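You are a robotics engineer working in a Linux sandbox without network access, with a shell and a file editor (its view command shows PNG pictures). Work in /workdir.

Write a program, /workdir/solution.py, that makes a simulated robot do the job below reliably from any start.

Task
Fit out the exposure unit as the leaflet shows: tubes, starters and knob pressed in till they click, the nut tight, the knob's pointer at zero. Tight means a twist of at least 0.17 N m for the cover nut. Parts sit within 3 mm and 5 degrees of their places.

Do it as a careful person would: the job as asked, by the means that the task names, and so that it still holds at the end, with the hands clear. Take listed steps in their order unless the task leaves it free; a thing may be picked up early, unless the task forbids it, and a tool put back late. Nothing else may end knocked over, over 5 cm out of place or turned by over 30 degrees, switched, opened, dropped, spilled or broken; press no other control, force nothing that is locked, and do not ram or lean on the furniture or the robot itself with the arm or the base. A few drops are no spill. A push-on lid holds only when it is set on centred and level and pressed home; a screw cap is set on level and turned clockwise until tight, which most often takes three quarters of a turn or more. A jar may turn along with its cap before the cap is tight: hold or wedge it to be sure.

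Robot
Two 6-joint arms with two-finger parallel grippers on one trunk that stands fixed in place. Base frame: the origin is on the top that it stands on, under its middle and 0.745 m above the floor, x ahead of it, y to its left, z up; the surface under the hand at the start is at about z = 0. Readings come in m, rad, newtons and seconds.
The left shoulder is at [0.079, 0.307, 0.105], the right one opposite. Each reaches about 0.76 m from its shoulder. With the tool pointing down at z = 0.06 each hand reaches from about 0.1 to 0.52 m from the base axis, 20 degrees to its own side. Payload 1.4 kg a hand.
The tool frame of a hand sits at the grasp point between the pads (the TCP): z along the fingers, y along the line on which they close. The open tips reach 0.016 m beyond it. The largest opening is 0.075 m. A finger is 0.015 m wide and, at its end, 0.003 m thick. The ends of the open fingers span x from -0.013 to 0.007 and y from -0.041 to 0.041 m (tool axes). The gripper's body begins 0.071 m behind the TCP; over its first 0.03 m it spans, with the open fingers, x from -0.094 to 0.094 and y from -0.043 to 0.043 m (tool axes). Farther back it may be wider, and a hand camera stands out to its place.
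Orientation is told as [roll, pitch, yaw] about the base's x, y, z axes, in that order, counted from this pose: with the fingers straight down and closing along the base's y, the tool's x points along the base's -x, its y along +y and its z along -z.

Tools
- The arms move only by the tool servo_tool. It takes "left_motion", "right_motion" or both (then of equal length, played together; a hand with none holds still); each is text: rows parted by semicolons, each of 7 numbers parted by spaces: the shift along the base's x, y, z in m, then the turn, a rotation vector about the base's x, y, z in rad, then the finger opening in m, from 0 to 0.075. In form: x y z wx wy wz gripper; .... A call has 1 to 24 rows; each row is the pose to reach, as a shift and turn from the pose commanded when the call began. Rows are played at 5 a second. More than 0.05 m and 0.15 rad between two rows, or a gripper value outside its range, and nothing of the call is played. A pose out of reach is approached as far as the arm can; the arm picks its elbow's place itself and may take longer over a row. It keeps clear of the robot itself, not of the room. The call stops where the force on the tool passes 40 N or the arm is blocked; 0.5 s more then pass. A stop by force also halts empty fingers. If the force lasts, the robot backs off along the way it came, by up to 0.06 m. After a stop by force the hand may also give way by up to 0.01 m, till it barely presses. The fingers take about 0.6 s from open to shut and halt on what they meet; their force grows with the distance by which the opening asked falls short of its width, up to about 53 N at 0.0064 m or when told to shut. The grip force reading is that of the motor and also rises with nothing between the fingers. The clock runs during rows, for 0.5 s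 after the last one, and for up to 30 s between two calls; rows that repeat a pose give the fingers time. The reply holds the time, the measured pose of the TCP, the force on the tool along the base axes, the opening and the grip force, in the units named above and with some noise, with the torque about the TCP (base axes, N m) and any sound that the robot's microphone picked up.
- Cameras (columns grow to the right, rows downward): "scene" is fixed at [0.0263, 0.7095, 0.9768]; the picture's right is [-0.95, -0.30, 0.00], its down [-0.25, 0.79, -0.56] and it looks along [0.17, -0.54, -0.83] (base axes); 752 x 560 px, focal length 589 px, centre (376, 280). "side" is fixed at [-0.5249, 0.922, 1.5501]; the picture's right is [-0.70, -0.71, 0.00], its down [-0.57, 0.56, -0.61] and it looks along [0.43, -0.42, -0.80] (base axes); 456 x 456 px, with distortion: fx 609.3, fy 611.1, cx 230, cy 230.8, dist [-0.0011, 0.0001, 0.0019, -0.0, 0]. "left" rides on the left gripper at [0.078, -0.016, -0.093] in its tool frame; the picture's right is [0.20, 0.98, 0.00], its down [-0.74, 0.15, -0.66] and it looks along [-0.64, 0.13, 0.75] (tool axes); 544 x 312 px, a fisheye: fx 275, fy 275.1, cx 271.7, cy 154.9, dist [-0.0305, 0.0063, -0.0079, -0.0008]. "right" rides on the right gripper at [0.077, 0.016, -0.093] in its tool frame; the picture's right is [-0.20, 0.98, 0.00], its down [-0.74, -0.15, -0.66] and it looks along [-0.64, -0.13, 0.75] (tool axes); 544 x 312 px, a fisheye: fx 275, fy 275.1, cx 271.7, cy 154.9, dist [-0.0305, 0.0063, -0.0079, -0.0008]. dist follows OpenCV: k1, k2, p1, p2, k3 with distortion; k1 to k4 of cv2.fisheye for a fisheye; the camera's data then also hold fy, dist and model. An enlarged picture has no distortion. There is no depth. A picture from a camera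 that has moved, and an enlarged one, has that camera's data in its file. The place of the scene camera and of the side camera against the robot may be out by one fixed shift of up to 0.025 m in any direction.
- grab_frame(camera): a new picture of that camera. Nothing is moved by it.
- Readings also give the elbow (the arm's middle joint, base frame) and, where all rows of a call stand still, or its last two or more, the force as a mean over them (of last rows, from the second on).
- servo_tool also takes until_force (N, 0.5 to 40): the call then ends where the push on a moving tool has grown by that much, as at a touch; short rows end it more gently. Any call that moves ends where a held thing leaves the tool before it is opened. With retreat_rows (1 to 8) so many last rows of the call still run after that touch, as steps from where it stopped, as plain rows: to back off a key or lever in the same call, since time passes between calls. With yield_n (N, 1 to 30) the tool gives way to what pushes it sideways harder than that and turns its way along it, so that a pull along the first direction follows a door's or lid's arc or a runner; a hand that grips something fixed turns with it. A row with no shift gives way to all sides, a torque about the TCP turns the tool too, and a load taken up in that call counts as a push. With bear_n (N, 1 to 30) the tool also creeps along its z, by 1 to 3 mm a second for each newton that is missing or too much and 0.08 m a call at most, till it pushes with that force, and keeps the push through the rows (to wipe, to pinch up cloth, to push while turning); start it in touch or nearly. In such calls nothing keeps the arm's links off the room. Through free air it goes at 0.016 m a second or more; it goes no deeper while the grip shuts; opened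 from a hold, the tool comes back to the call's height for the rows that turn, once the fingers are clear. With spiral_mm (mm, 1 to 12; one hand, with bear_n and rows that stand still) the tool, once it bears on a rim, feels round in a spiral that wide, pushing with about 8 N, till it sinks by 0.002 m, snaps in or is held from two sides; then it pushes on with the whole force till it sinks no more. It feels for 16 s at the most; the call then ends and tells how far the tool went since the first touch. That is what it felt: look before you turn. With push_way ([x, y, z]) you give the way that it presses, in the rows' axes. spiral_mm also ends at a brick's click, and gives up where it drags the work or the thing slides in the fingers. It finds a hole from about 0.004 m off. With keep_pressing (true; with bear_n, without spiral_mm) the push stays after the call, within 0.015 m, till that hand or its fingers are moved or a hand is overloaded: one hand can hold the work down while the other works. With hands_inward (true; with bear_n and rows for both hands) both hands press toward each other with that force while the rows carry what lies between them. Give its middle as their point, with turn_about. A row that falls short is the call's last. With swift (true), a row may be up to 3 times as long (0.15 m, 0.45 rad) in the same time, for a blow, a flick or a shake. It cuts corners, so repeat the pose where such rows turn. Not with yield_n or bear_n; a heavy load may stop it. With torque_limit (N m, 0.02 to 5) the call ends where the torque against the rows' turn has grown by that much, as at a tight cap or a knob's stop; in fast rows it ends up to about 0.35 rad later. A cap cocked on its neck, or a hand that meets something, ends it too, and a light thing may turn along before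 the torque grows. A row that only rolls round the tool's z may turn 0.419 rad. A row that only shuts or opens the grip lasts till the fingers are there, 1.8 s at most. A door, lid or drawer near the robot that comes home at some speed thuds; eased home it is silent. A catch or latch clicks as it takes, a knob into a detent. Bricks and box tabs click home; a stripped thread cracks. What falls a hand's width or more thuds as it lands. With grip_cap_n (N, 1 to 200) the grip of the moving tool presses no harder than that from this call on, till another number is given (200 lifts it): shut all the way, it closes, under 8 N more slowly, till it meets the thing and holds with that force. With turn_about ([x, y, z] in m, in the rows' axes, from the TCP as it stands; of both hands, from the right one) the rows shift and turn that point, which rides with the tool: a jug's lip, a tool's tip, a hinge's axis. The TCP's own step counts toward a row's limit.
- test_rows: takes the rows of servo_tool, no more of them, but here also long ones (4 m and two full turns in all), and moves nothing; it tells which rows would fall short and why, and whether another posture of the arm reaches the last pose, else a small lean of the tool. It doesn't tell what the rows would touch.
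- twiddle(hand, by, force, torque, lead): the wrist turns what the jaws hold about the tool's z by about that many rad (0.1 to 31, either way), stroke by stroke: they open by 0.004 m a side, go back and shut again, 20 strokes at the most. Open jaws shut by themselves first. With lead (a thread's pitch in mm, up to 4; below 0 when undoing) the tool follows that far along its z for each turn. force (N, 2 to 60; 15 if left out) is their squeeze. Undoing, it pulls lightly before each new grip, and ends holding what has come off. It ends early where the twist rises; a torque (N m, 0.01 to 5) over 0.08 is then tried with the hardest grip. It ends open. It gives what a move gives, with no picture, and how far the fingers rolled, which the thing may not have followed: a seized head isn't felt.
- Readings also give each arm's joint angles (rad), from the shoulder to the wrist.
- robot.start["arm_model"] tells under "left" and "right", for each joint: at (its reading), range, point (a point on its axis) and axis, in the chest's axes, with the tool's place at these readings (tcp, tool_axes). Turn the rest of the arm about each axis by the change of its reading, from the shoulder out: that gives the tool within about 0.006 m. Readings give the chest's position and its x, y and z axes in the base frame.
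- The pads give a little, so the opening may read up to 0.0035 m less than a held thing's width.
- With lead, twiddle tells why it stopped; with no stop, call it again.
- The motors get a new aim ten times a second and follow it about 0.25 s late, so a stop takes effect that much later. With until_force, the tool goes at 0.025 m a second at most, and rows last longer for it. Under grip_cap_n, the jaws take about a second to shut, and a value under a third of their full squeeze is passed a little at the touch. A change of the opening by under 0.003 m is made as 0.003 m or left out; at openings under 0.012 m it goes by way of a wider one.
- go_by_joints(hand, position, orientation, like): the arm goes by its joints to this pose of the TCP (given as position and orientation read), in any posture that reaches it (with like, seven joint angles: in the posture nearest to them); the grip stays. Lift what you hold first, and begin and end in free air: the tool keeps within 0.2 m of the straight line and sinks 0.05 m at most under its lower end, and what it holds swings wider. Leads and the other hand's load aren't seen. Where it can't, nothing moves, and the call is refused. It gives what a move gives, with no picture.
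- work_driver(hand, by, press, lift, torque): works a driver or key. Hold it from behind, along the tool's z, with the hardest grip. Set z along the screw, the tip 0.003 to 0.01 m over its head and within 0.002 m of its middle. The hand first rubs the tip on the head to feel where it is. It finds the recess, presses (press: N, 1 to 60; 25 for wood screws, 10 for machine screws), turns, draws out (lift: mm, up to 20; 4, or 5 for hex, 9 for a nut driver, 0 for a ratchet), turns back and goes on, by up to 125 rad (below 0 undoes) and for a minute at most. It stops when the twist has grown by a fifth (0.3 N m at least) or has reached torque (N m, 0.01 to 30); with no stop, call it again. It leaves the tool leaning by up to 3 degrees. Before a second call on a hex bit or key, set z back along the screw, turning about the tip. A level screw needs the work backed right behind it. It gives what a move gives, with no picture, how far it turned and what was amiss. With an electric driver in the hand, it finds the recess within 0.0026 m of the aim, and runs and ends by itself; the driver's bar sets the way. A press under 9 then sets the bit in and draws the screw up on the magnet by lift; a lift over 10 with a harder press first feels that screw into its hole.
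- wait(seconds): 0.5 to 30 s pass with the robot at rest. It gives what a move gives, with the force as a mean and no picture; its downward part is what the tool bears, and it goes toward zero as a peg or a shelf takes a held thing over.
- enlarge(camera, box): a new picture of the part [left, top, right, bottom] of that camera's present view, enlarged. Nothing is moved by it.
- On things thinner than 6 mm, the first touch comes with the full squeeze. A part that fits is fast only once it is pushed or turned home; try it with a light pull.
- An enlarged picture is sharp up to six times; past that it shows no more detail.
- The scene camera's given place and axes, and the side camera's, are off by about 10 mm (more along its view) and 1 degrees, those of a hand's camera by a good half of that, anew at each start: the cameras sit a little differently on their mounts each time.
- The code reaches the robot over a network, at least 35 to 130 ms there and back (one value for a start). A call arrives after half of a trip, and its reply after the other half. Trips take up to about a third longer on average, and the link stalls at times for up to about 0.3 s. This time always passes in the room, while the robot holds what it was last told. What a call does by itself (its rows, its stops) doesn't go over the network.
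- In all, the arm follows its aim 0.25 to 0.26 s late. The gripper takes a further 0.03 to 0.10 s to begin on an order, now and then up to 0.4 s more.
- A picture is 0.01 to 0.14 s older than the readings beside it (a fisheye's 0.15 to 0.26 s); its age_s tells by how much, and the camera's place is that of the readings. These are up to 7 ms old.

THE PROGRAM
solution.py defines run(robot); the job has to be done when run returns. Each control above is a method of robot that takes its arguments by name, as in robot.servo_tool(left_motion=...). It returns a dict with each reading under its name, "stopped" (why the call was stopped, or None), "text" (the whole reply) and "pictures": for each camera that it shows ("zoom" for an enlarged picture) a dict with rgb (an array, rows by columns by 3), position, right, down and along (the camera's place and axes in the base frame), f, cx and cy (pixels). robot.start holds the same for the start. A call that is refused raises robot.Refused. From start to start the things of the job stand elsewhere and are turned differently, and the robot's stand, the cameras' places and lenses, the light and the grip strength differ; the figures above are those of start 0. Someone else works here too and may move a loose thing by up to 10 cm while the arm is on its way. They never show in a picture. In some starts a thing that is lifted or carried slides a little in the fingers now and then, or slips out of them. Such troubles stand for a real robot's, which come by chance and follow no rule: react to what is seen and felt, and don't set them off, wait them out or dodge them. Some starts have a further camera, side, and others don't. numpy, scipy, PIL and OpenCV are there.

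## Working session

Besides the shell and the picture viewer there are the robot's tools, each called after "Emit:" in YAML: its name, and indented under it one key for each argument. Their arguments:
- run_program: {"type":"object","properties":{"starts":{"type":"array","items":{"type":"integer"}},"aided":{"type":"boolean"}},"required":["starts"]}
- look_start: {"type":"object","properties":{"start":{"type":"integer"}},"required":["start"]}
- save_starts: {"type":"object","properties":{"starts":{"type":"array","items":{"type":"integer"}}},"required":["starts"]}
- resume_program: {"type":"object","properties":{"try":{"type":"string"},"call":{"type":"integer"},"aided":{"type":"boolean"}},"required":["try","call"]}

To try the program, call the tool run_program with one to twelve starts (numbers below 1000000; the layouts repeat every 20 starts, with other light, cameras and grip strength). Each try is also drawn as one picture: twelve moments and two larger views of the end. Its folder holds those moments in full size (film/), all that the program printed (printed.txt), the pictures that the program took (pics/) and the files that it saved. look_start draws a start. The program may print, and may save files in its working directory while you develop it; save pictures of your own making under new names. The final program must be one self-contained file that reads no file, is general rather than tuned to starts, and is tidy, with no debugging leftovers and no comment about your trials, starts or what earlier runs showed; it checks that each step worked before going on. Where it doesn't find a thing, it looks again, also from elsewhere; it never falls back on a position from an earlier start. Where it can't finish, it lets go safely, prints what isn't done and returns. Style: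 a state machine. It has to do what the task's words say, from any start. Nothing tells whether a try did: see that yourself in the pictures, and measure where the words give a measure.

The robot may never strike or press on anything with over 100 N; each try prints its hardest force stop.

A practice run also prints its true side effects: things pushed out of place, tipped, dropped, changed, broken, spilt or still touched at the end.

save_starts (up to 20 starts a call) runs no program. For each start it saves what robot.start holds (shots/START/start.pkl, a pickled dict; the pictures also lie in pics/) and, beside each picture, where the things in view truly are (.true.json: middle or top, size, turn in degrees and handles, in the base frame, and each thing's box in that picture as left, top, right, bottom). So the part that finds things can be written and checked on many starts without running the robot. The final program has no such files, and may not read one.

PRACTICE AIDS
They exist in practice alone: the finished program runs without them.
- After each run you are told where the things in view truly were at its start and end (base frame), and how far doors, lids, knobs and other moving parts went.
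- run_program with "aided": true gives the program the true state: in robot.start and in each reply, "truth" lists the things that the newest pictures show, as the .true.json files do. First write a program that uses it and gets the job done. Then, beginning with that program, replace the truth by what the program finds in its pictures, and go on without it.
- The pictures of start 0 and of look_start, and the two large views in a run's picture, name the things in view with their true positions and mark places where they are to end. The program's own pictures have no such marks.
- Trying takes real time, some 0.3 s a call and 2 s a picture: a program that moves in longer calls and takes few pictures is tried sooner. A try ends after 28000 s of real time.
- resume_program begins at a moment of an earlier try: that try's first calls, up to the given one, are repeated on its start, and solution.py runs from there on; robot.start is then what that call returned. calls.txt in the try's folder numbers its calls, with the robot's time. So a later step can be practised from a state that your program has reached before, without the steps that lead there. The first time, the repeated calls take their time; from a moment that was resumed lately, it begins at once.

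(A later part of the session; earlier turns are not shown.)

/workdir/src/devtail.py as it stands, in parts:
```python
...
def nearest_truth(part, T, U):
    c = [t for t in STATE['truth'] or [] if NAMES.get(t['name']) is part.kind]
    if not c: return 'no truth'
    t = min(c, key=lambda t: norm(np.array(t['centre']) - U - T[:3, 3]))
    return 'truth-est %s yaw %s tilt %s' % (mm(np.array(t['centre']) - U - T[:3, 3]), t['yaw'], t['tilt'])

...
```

```bash
cd /workdir
grep -E "NOTE|STATE (survey|fetch|seat|press|tighten)|TROUBLE|RESULT|GROPE|FEEL|PUSH|heard|OFFSET" runs/010_start9/log.txt | cut -c1-175 | sed -e 's/truth-est/te/' | head -100
```

```text
[29] STATE survey t 74 cpu 21
[35]  NOTE knob (-138.5 -345.8 7.4) up 1.00 sup 0.85 te (-0.5 0.8 1.6) yaw -145.0 tilt 0
[36]  NOTE nut (-175.7 -211.8 5.5) up 0.98 sup 0.83 te (-1.3 0.8 2.5) yaw 140.0 tilt 0
[36]  NOTE timer cover (59.4 -216.9 13.0) up 1.00 sup 0.80 te (0.6 -0.1 -0.0) yaw -90.0 tilt 0
[37]  NOTE starter (-120.4 -209.6 10.6) up 0.00 sup 0.71 te (0.4 -1.4 0.4) yaw -169.0 tilt 90
[38]  NOTE starter (-43.3 -289.1 10.2) up 0.01 sup 0.76 te (0.3 -1.9 0.8) yaw -154.0 tilt 90
[39]  NOTE starter (-82.9 -384.1 13.3) up 1.00 sup 0.80 te (-2.1 1.1 4.7) yaw -90.0 tilt 0
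[40]  NOTE starter (-119.7 -427.8 10.6) up 0.00 sup 0.71 te (-0.3 -2.2 0.4) yaw 117.0 tilt 90
[47]  NOTE reflector (121.7 -386.9 12.0) up 1.00 sup 0.82 te (1.3 2.9 -0.0) yaw -97.0 tilt 0
[52]  NOTE tube (-165.4 326.3 18.9) up 0.01 sup 0.89 te (1.4 -1.3 0.1) yaw -90.0 tilt 0
[52]  NOTE tube (-129.2 326.5 19.8) up 0.00 sup 0.89 te (1.2 -1.5 -0.8) yaw -90.0 tilt 0
[52]  NOTE tube (-93.1 326.3 15.8) up -0.06 sup 0.90 te (1.1 -1.3 3.2) yaw -90.0 tilt 0
[54]  NOTE pane (126.0 404.0 9.0) up 1.00 sup 0.81 te (0.0 -3.0 -0.0) yaw -166.0 tilt 0
[54]  NOTE tube (-59.6 284.7 11.4) up 0.03 sup 0.73 te (3.6 40.3 7.6) yaw -90.0 tilt 0
[54] STATE fetch t 176 cpu 85 reflector right cost 1.8 (121.7 -386.9 12.0) -> (0.0 41.0 18.0) grip (0.0 -36.3 8.9) z [ 0.      0.5299 -0.848 ]
[58] TROUBLE Trouble('the reflector is not where it was')
[60] STATE survey t 198 cpu 87
[62]  NOTE reflector (122.3 -386.4 12.0) up 1.00 sup 0.84 te (0.7 2.4 -0.0) yaw -97.0 tilt 0
[62] STATE fetch t 202 cpu 91 reflector right cost 2.5 (122.3 -386.4 12.0) -> (0.0 41.0 18.0) grip (0.0 -2.8 9.4) z [ 0.      0.4067 -0.9135]
[71] STATE seat t 221 cpu 93
[83]   GROPE (-2.4 0.9 2.3)(0.1 0.2 -0.0) F [3.1 4.1 1.1]
[88]  RESULT reflector te (0.0 1.0 0.0) yaw -90.0 tilt 0
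[88] STATE fetch t 260 cpu 98 tube left cost 1.1 (-59.6 284.7 11.4) -> (-29.0 41.0 27.0) grip (8.9 0.0 46.7) z [ 0.148  -0.1392 -0.9791]
[93] TROUBLE Trouble('the left arm cannot reach there')
[97] STATE survey t 283 cpu 100
[101]  NOTE tube (-57.5 323.8 13.9) up -0.02 sup 0.89 te (1.5 1.2 5.1) yaw -90.0 tilt 0
[101] STATE fetch t 294 cpu 103 tube left cost 0.5 (-165.4 326.3 18.9) -> (-29.0 41.0 27.0) grip (8.7 0.0 -2.5) z [ 0.1436 -0.2756 -0.9505]
[111] STATE seat t 314 cpu 105
[121]   GROPE (-0.2 2.4 2.7)(0.3 -0.0 0.3) F [ 1.8 -1.7  3.1]
[121] STATE press t 339 cpu 107
[122]   PUSH 12 (0.6 1.9 3.3)(-0.2 -0.0 0.2) F [-0.7 -1.6 14. ]
[123]   TEXT servo_tool {} None ['heard: snap']
[123]   PUSH 18 (0.8 3.7 3.8)(-0.2 -0.0 0.2) F [-0.5  0.5 21.1]
[124]   PUSH 23 (-1.6 4.9 1.4)(0.2 0.0 0.2) F [-0.2  0.4 23.6]
[125]   PUSH 0 (-0.2 3.5 2.7)(-0.3 -0.0 0.1) F [0.5 0.3 0.3]
[136] TROUBLE Trouble('the tube does not sit in its place')
[136]  RESULT tube te (-0.0 -0.0 1.0) yaw 90.0 tilt 17
[138] STATE fetch t 368 cpu 110 tube left cost 0.8 (-129.2 326.5 19.8) -> (67.0 41.0 27.0) grip (8.9 0.0 -1.3) z [ 0.148  -0.1392 -0.9791]
[149] STATE seat t 385 cpu 112
[159]   GROPE (-0.6 1.0 2.6)(0.6 -0.0 0.1) F [ 2.3 -2.4  2.6]
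[159] STATE press t 411 cpu 113
[160]   PUSH 12 (-0.0 1.1 3.8)(0.6 -0.0 0.1) F [ 1.  -1.8 13.6]
[161]   TEXT servo_tool {} None ['heard: snap']
[161]   PUSH 18 (0.4 2.2 4.6)(0.5 -0.0 0.2) F [-0.4 -1.7 20.1]
[162]   PUSH 23 (-1.5 3.3 3.4)(0.9 -0.0 0.1) F [-1.1  0.4 23.1]
[163]   PUSH 0 (-0.9 2.4 2.8)(0.3 -0.0 0.1) F [ 0.4 -1.   1.6]
[174] TROUBLE Trouble('the tube does not sit in its place')
[174]  RESULT tube te (0.0 -0.0 1.0) yaw 90.0 tilt 19
[176] STATE fetch t 439 cpu 115 tube left cost 1.2 (-57.5 323.8 13.9) -> (29.0 41.0 27.0) grip (8.7 0.0 -2.5) z [ 0.1436 -0.2756 -0.9505]
[186] STATE seat t 455 cpu 117
[197]   GROPE (-0.0 2.7 3.0)(0.4 -0.0 0.2) F [ 2.6 -2.2  3.6]
[197] STATE press t 483 cpu 119
[198]   PUSH 12 (0.5 2.5 3.8)(0.1 -0.0 0.1) F [ 1.8 -1.7 14.2]
[199]   TEXT servo_tool {} None ['heard: snap']
[199]   PUSH 18 (0.1 4.1 3.7)(0.1 0.0 0.2) F [ 0.7  0.7 19.6]
[200]   PUSH 23 (-1.7 5.0 2.4)(0.2 -0.0 0.2) F [-0.6 -0.2 23.4]
[201]   PUSH 0 (-0.5 4.4 2.7)(-0.1 -0.0 0.2) F [-0.1 -1.8  1. ]
[212] TROUBLE Trouble('the tube does not sit in its place')
[212]  RESULT tube te (-0.0 -0.0 1.0) yaw 90.0 tilt 9
[214] STATE fetch t 510 cpu 121 tube left cost 0.8 (-93.1 326.3 15.8) -> (-67.0 41.0 27.0) grip (9.0 0.0 0.0) z [ 0.  0. -1.]
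[225] STATE seat t 527 cpu 122
[235]   GROPE (0.1 3.5 2.9)(0.5 0.0 0.4) F [ 0.  -0.1  5.1]
[235] STATE press t 553 cpu 124
[236]   TEXT servo_tool {} None ['heard: snap']
[236]   PUSH 12 (-0.7 1.8 3.6)(0.6 0.0 0.4) F [ 0.1  1.7 18.1]
[237]   PUSH 18 (-0.5 2.2 4.0)(0.7 0.0 0.4) F [-0.3  0.2 24.5]
[238]   PUSH 0 (-0.2 2.2 3.1)(0.5 0.0 0.4) F [0.  0.3 6.4]
[243]  RESULT tube te (0.0 -0.0 1.0) yaw 90.0 tilt 12
[243] STATE fetch t 563 cpu 125 starter right cost 0.1 (-82.9 -384.1 13.3) -> (-69.0 -122.0 25.5) grip (-1.3 0.0 18.9) z [ 0.1392  0.     -0.9903]
[259] STATE seat t 591 cpu 128
[268]   GROPE (-0.6 0.1 1.3)(0.3 0.4 0.0) F [1.8 0.9 2.7]
[268] STATE press t 607 cpu 130
[269]   PUSH 12 (-0.7 1.8 1.0)(0.8 0.3 0.0) F [ 3.   1.8 12.7]
[270]   TEXT servo_tool {} None ['heard: snap']
[270]   PUSH 18 (-1.3 3.0 0.2)(1.1 0.2 0.0) F [ 3.5  0.6 18. ]
[271]   PUSH 23 (-3.0 2.7 -1.2)(1.0 0.5 0.0) F [ 2.1  1.6 21.8]
[272]   PUSH 0 (-0.3 0.7 0.0)(0.6 -0.1 0.0) F [1.9 0.8 0.4]
[277]  RESULT starter te (0.0 0.0 0.5) yaw -89.0 tilt 0
[277] STATE fetch t 618 cpu 143 starter right cost 6.8 (-119.7 -427.8 10.6) -> (16.3 -433.1 18.2) grip (-8.8 0.0 16.6) z [ 0.3186  0.6449 -0.6947]
[287] TROUBLE Trouble('the starter has slipped in the fingers')
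[294]   GROPE  F [-0.8  2.3  6.9]
[297] STATE survey t 667 cpu 148
[300]  NOTE starter (-149.3 -431.4 10.6) up -0.00 sup 0.86 te (0.3 2.4 0.4) yaw 8.0 tilt 90
[300] STATE fetch t 672 cpu 159 starter right cost 6.8 (-120.4 -209.6 10.6) -> (-116.9 -216.6 18.2) grip (-8.8 0.0 16.6) z [ 0.6342 -0.3394 -0.6947]
[316]   GROPE  F [-4.  -0.1  6.7]
[319] STATE fetch t 722 cpu 162 starter right cost 0.2 (-117.3 -217.7 17.0) -> (-24.0 -122.0 25.5) grip (-1.3 0.0 18.9) z [ 0.1392  0.     -0.9903]
[330] STATE seat t 741 cpu 164
[330]   OFFSET
[343]   GROPE (-2.2 0.9 1.9)(-0.1 0.4 -0.0) F [0.5 2.5 1.6]
[343] STATE press t 763 cpu 167
[344]   PUSH 12 (-1.8 2.6 1.3)(0.6 0.0 0.0) F [ 0.8  4.4 12.8]
[345]   TEXT servo_tool {} None ['heard: snap']
[345]   PUSH 18 (-2.2 3.6 0.6)(1.0 -0.0 0.0) F [ 1.3  3.1 17.3]
[346]   PUSH 23 (-3.0 3.3 -0.2)(1.0 0.2 0.0) F [-0.1  1.9 20.2]
[347]   PUSH 0 (-2.1 1.0 0.7)(0.6 -0.1 0.0) F [ 0.9  2.8 -0.5]
[352]  RESULT starter te (-0.0 0.0 0.5) yaw 121.0 tilt 0
[352] STATE fetch t 774 cpu 175 starter right cost 7.3 (-149.3 -431.4 10.6) -> (-4.0 -441.6 18.2) grip (-8.8 0.0 16.6) z [ 0.4727  0.5422 -0.6947]
[365] TROUBLE Trouble('the starter has slipped in the fingers')
[372]   GROPE  F [2.4 2.  3. ]
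[375] STATE fetch t 821 cpu 183 starter right cost 8.5 (-43.3 -289.1 10.2) -> (63.2 -415.0 18.2) grip (-8.8 0.0 16.6) z [ 0.3377  0.6351 -0.6947]
```

```bash
cd /workdir && wc -l src/*.py && cat build.sh && cat src/a_base.py src/c_models.py
```

```text
  102 src/a_base.py
  352 src/b_vision.py
  158 src/c_models.py
   77 src/d_linkage.py
   43 src/dev.py
  113 src/devtail.py
  250 src/e_arm.py
  162 src/f_plan.py
   86 src/f_search.py
  278 src/g_skills.py
  160 src/h_job.py
   36 src/kin.py
 1817 total
#!/bin/sh
cd /workdir; : > solution.py
for f in src/[a-z]_*.py; do cat $f >> solution.py; printf '\n\n' >> solution.py; done
[ -n "$1" ] && cat src/devtail.py "$@" >> solution.py
python3 -c "compile(open('/workdir/solution.py').read(),'s','exec')" && wc -l solution.py
import itertools
import re

import cv2
import numpy as np
from scipy import ndimage
from scipy.spatial.transform import Rotation

# ---------------------------------------------------------------- rigid motions

DEG = np.pi / 180
EX, EY, EZ = np.eye(3)
DOWN = np.diag([-1.0, 1.0, -1.0])
norm = np.linalg.norm


def rot(v):
    return cv2.Rodrigues(np.asarray(v, float))[0]


def rotvec(R):
    return Rotation.from_matrix(R).as_rotvec()


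def unit(v):
    return v / (norm(v, axis=-1, keepdims=True) + 1e-12)


def wrap(angle, period=2 * np.pi):
    return (angle + period / 2) % period - period / 2


def pose(p=(0, 0, 0), R=None, yaw=0.0):
    T = np.eye(4)
    T[:3, :3] = rot(EZ * yaw) if R is None else R
    T[:3, 3] = p
    return T


def inv(T):
    return np.linalg.inv(T)


def apply(T, P):
    return np.asarray(P, float) @ T[:3, :3].T + T[:3, 3]


def apply_all(poses, P):
    return P @ np.swapaxes(poses[:, :3, :3], 1, 2) + poses[:, None, :3, 3]


def raised(T, height):
    return pose(EZ * height) @ T


def moved(T, shift=(0, 0, 0), turn=(0, 0, 0)):
    """T shifted, and turned about its own origin, along the axes of the outer frame."""
    return pose(T[:3, 3] + shift, rot(turn) @ T[:3, :3])


def spins(count):
    return np.array([pose(yaw=2 * np.pi * k / count) for k in range(count)])


def combine(A, B):
    return (A[:, None] @ B[None]).reshape(-1, 4, 4)


def gap(A, B):
    """The shift and turn that take pose B to pose A."""
    return np.r_[A[:3, 3] - B[:3, 3], rotvec(A[:3, :3] @ B[:3, :3].T)]


def yaw_of(T):
    return np.arctan2(T[1, 0], T[0, 0])


def squared_up(R):
    u, _, v = np.linalg.svd(R)
    return u @ v


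def turn_onto(a, b):
    """The shortest rotation that takes direction a to direction b."""
    axis = np.cross(a, b)
    return rot(unit(axis) * np.arctan2(norm(axis), a @ b))


def spread(shift, turn, R=np.eye(3)):
    """Covariance of a pose from its deviations (m, degrees) along the axes R."""
    S = np.r_[np.broadcast_to(shift, 3), np.broadcast_to(turn, 3) * DEG]
    B = np.kron(np.eye(2), R)
    return B @ np.diag(S ** 2) @ B.T


def lever(arm):
    """Maps a shift and turn at one point to those of a point that lies `arm` from it."""
    B = np.eye(6)
    B[:3, 3:] = np.cross(np.eye(3), arm).T
    return B


# ---------------------------------------------------------------- the kit and the hand
# The world frame is the unit's: its origin is the unit's middle on the board's top, x points away from the robot.

TABLE = -0.009
FLOOR, RIM, LEDGE = 0.006, 0.055, 0.047
LAMP_BAY, TIMER_BAY = 0.041, -0.122
HOLDERS, SOCKETS = (-0.067, -0.029, 0.029, 0.067), (-0.069, -0.024, 0.024, 0.069)


def unit_shape():
    blocks = [box(-0.1, 0.1, -0.165, 0.165, 0, FLOOR, BLUE), box(-0.096, 0.096, -0.083, -0.079, FLOOR, RIM, BLUE),
              box(-0.096, 0.096, -0.079, -0.074, FLOOR, LEDGE, BLUE), box(-0.096, 0.096, 0.156, 0.161, FLOOR, LEDGE, BLUE)]
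    for s in (-1, 1):
        blocks += [box(s * 0.096, s * 0.1, -0.165, 0.165, 0, RIM, BLUE), box(-0.1, 0.1, s * 0.161, s * 0.165, 0, RIM, BLUE),
                   box(s * 0.089, s * 0.096, -0.161, -0.083, FLOOR, LEDGE, BLUE)]
        mouth, end, back = LAMP_BAY + s * np.array([0.094, 0.1073, 0.112])
        for x in HOLDERS:
            blocks += [box(x - 0.012, x + 0.012, mouth, back, FLOOR, 0.0194, WHITE),
                       box(x - 0.012, x + 0.012, end, back, FLOOR, 0.0318, WHITE)]
            blocks += [box(x + k * 0.0085, x + k * 0.012, mouth, back, FLOOR, 0.0318, WHITE) for k in (-1, 1)]
    rounds = [(0, TIMER_BAY, 0.003, 0, FLOOR, 0.066, STEEL)]
    for x in SOCKETS:
        rounds += [(x, TIMER_BAY, 0.0145, 0.0111, FLOOR, 0.016, WHITE), (x, TIMER_BAY, 0.0111, 0, FLOOR, 0.008, WHITE)]
    return Shape(blocks, rounds)


UNIT = unit_shape()

TIP, FRONT = 0.016, 0.006
FINGER = [(0, 0.0113, 0, 0.0029), (0.0243, 0.0325, 0.0004, 0.0066), (0.044, 0.0498, 0.0016, 0.013),
          (0.058, 0.07, 0.002, 0.019), (0.066, 0.098, 0.0025, 0.0235), (0.085, 0.098, 0.0025, 0.024)]
MOUNT = pose((0.0773, -0.016, -0.093), rot((-0.5995, -0.488, 1.3037)))


def hand_shape(opening, shown=0, slack=0.0):
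    """The hand in the tool frame, grown by `slack`; the `shown` pieces nearest to the tips count as a model to fit.

    FINGER lists a finger's sections: height over the tip, width, inner face and outer face."""
    blocks = [box(-0.092, 0.012, -0.052, 0.052, -0.095, -0.066, HAND)]
    for side in (-1, 1):
        cuts = [(TIP - h + slack, (FRONT - width - slack, FRONT + h / 60 + slack, side * (opening / 2 + inner - slack),
                                   side * (opening / 2 + outer + slack))) for h, width, inner, outer in FINGER]
        blocks += [wedge(*a, *b, BLACK if k < shown else HAND) for k, (a, b) in enumerate(zip(cuts, cuts[1:]))]
    return Shape(blocks)


def hand_points(opening):
    """Points on the underside of the hand in the tool frame: those of the fingers, and those of the body."""
    h = np.r_[np.arange(0, 0.03, 0.003), np.arange(0.03, 0.07, 0.005)]
    width, inner, outer = (np.interp(h, *np.array(FINGER)[:, [0, k]].T) for k in (1, 2, 3))
    lines = [(0, inner), (1, inner), (0, outer), (0.5, outer), (1, outer)]
    fingers = [np.c_[FRONT - back * width, side * (opening / 2 + y), TIP - h] for back, y in lines for side in (-1, 1)]
    rail = itertools.product((-0.092, -0.06, -0.025, 0.012), np.linspace(-0.052, 0.052, 9), [-0.068])
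    camera = itertools.product((0.066, 0.08), (-0.03, -0.015, 0, 0.015, 0.03), [-0.076])
    behind = itertools.product([0.094], (-0.03, -0.015, 0, 0.015, 0.03), [-0.092])
    return np.vstack(fingers), np.array([*rail, *camera, *behind, (0.03, 0, -0.1), (0.05, 0, -0.095)])


def grips(points, closing, approach, tilts, depth):
    """Tool poses that pinch at the points, with the tips `depth` past them, tilted about the closing direction."""
    poses = []
    for point, y, tilt in itertools.product(points, (np.array(closing), -np.array(closing)), tilts):
        z = rot(y * tilt * DEG) @ approach
        poses.append(pose(point + z * (depth - TIP), np.c_[np.cross(y, z), y, z]))
    return np.array(poses)


class Kind:
    """A kind of part: its model, where it can be gripped, and where and how it goes into the unit.

    turns: the motions that leave the part as it is. entry: the height over its seat at which it first meets the unit.
    lift: the height from which it has to come straight down. press: the push that makes it click (N), if any."""

    def __init__(self, name, shape, grips, turns, seats, entry, lift, press=0.0, lean=35, drop=0.0, weight=0.2, mark=None, guides=()):
        self.name, self.shape, self.turns, self.seats = name, shape, turns, seats
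        self.entry, self.lift, self.press, self.lean, self.drop = entry, lift, press, lean * DEG, drop
        self.weight, self.mark, self.guides, self.round = weight, mark, guides, len(turns) > 2
        self.radius = norm(shape.points, axis=1).max()
        self.cloud = shape.points[np.unique(np.round(shape.points / min(self.radius / 4, 0.008)), axis=0, return_index=True)[1]]
        free = [(G, width) for width, poses in grips for G in poses
                if not shape.contains(apply(G, np.vstack(hand_points(width + 0.004))), 0.0005).any()]
        self.grips, self.widths = (np.array(column) for column in zip(*free))

    def nearest(self, T, other):
        """Of the poses that look just like T, the one nearest to the other."""
        if self.round:
            return pose(T[:3, 3], turn_onto(other[:3, 2], T[:3, 2]) @ other[:3, :3])
        return min(T @ self.turns, key=lambda turned: norm(gap(turned, other)[3:]))

    def tidy(self, T):
        """The pose of a round part with its x axis upward, so that its grips come out level."""
        if not self.round or abs(T[2, 2]) > 0.999:
            return T
        y = unit(np.cross(T[:3, 2], EZ))
        return pose(T[:3, 3], np.c_[np.cross(y, T[:3, 2]), y, T[:3, 2]])

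    def resting(self, R, x, y, level):
        """The pose with this attitude in which the part just touches the level."""
        return pose((x, y, level - (self.shape.points @ R[2]).min()), R)


TILTS, STEEP = np.arange(-40, 41, 8), np.r_[-np.arange(46, 181, 7), np.arange(46, 181, 7)]
ALONG_Y, LYING = np.c_[EZ, EX, EY], np.c_[EZ, -EY, EX]


def round_grips(height):
    return np.vstack([grips([EZ * height], EY, -EZ, TILTS, 0.007), grips([EZ * height], EY, -EZ, STEEP, 0.005)])


REFLECTOR = Kind(
    "reflector",
    Shape([box(-0.0945, 0.0945, -0.0925, 0.0925, -0.012, -0.011, STEEL), box(-0.0018, 0.0018, -0.0925, 0.0925, -0.011, 0.0115, STEEL),
           *[box(s * 0.093, s * 0.0945, -0.0925, 0.0925, -0.011, -0.0003, STEEL) for s in (-1, 1)]]),
    [(0.0036, grips([(0, y, 0.003) for y in (-0.04, -0.02, 0, 0.02, 0.04)], EX, -EZ, TILTS, 0.009))], spins(2),
    [pose((0, LAMP_BAY, FLOOR + 0.012))], entry=RIM - FLOOR, lift=0.07, weight=1.8, guides=[(0.049, EX, 0.0065), (0.026, EY, 0.0055)])
TUBE = Kind(
    "tube",
    Shape(rounds=[(0, 0, 0.0077, 0, -0.098, 0.098, VIOLET), (0, 0, 0.0077, 0, -0.106, -0.098, STEEL), (0, 0, 0.0077, 0, 0.098, 0.106, STEEL)]),
    [(0.015, grips([EZ * z for z in (-0.048, 0, 0.048)], EY, -EX, TILTS, 0.007))],
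    np.array([pose(R=rot(EX * flip) @ rot(EZ * roll)) for flip in (0, np.pi) for roll in (0, -0.15, 0.15)]),
    [pose((x, LAMP_BAY, 0.027), ALONG_Y) for x in HOLDERS], entry=0.0125, lift=0.04, press=20, guides=[(0.0125, EY, 0.004)])
STARTER = Kind(
    "starter",
    Shape(rounds=[(0, 0, 0.01065, 0, -0.017, 0.0027, WHITE), (0, 0, 0.01065, 0, 0.0027, 0.0096, GREEN), (0, 0, 0.01065, 0, 0.0096, 0.017, WHITE)]),
    [(0.021, round_grips(0.01)), (0.035, grips([EZ * 0], EZ, -EX, TILTS, 0.004))], spins(24),
    [pose((x, TIMER_BAY, 0.0255)) for x in SOCKETS], entry=0.008, lift=0.045, press=20, mark=GREEN)
COVER = Kind(
    "timer cover",
    Shape([box(-0.095, 0.095, -0.038, 0.038, -0.013, -0.005, BLACK), box(0.03, 0.08, -0.0043, 0.0043, -0.005, 0.013, BLACK)],
          [(-0.056, 0, 0.0027, 0, -0.005, 0.005, STEEL), (0, 0, 0.0033, 0, -0.005, -0.0049, STEEL)]),
    [(0.0086, grips([(x, 0, 0.005) for x in (0.038, 0.05)], EY, -EZ, TILTS, 0.007))], spins(1),
    [pose((0, TIMER_BAY, LEDGE + 0.013))], entry=0.019, lift=0.03, weight=1.2)
NUT = Kind(
    "nut",
    Shape(rounds=[(0, 0, 0.0118, 0.0033, -0.003, 0.008, BRASS), (0, 0, 0.0075, 0.0033, -0.008, -0.003, BRASS)]),
    [(0.024, round_grips(0.003)), (0.0164, grips([EZ * 0], EZ, -EX, TILTS, 0.004))], spins(24),
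    [pose((0, TIMER_BAY, RIM + 0.008))], entry=0.011, lift=0.022, lean=1, mark=BRASS)
KNOB = Kind(
    "knob",
    Shape([box(0.002, 0.0135, -0.0014, 0.0014, 0.0087, 0.009, WHITE)], [(0, 0, 0.0148, 0, -0.009, 0.0087, RED)]),
    [(0.03, combine(spins(24), grips([EZ * 0.002], EY, -EZ, TILTS, 0.006)[:len(TILTS)]))], spins(1),
    [pose((-0.056, TIMER_BAY, RIM + 0.009))], entry=0.01, lift=0.025, press=20, mark=RED)
PANE = Kind(
    "pane",
    Shape([box(s * 0.083, s * 0.095, -0.119, 0.119, -0.009, 0.0087, BLACK) for s in (-1, 1)]
          + [box(-0.083, 0.083, s * 0.107, s * 0.119, -0.009, 0.0087, BLACK) for s in (-1, 1)]),
    [(0.012, combine(spins(2), grips([(*middle + along * np.cross(across, EZ)[:2], 0.003 + abs(tilt) * 7e-5)], across, -EZ, [tilt], 0.006)))
     for middle, across in (((0.089, 0), EX), ((0, 0.113), EY)) for along in (-0.03, 0, 0.03) for tilt in TILTS],
    spins(2), [pose((0, LAMP_BAY, LEDGE + 0.009))], entry=0.008, lift=0.03, lean=41, drop=0.004, weight=2.0, guides=[(0.008, EX + EY, 0.003)])
KINDS = (REFLECTOR, TUBE, STARTER, COVER, NUT, KNOB, PANE)

BOARD_EDGES = (-0.195, 0.375, -0.47, 0.47)
BOARD = Shape([box(*BOARD_EDGES, TABLE, 0, GROUND)])
LEAFLET = Shape([box(0.17 + h / 2, 0.37, -0.215, 0.215, 0, h + 0.055, HAND) for h in (0, 0.055, 0.11, 0.165, 0.22)])
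WALLS = Shape([box(0.39, 0.5, -0.9, 1, 0, 1, HAND), box(-0.7, 0.5, -0.9, -0.68, 0, 1, HAND)])
TUBE_REST = Shape([box(-0.18, -0.04, y0, y1, 0, top, BLACK) for y0, y1, top in ((0.255, 0.395, 0.004), (0.255, 0.265, 0.018), (0.385, 0.395, 0.018))])
STAND = Shape([box(0.02, 0.1, y - 0.1, y + 0.1, 0, 0.022, HAND) for y in (-0.3, 0.3)],
              [(0, 0, 0.05, 0, 0, 0.3, HAND), *[(0.06, y, 0.055, 0, 0, 0.16, HAND) for y in (-0.3, 0.3)]])
```

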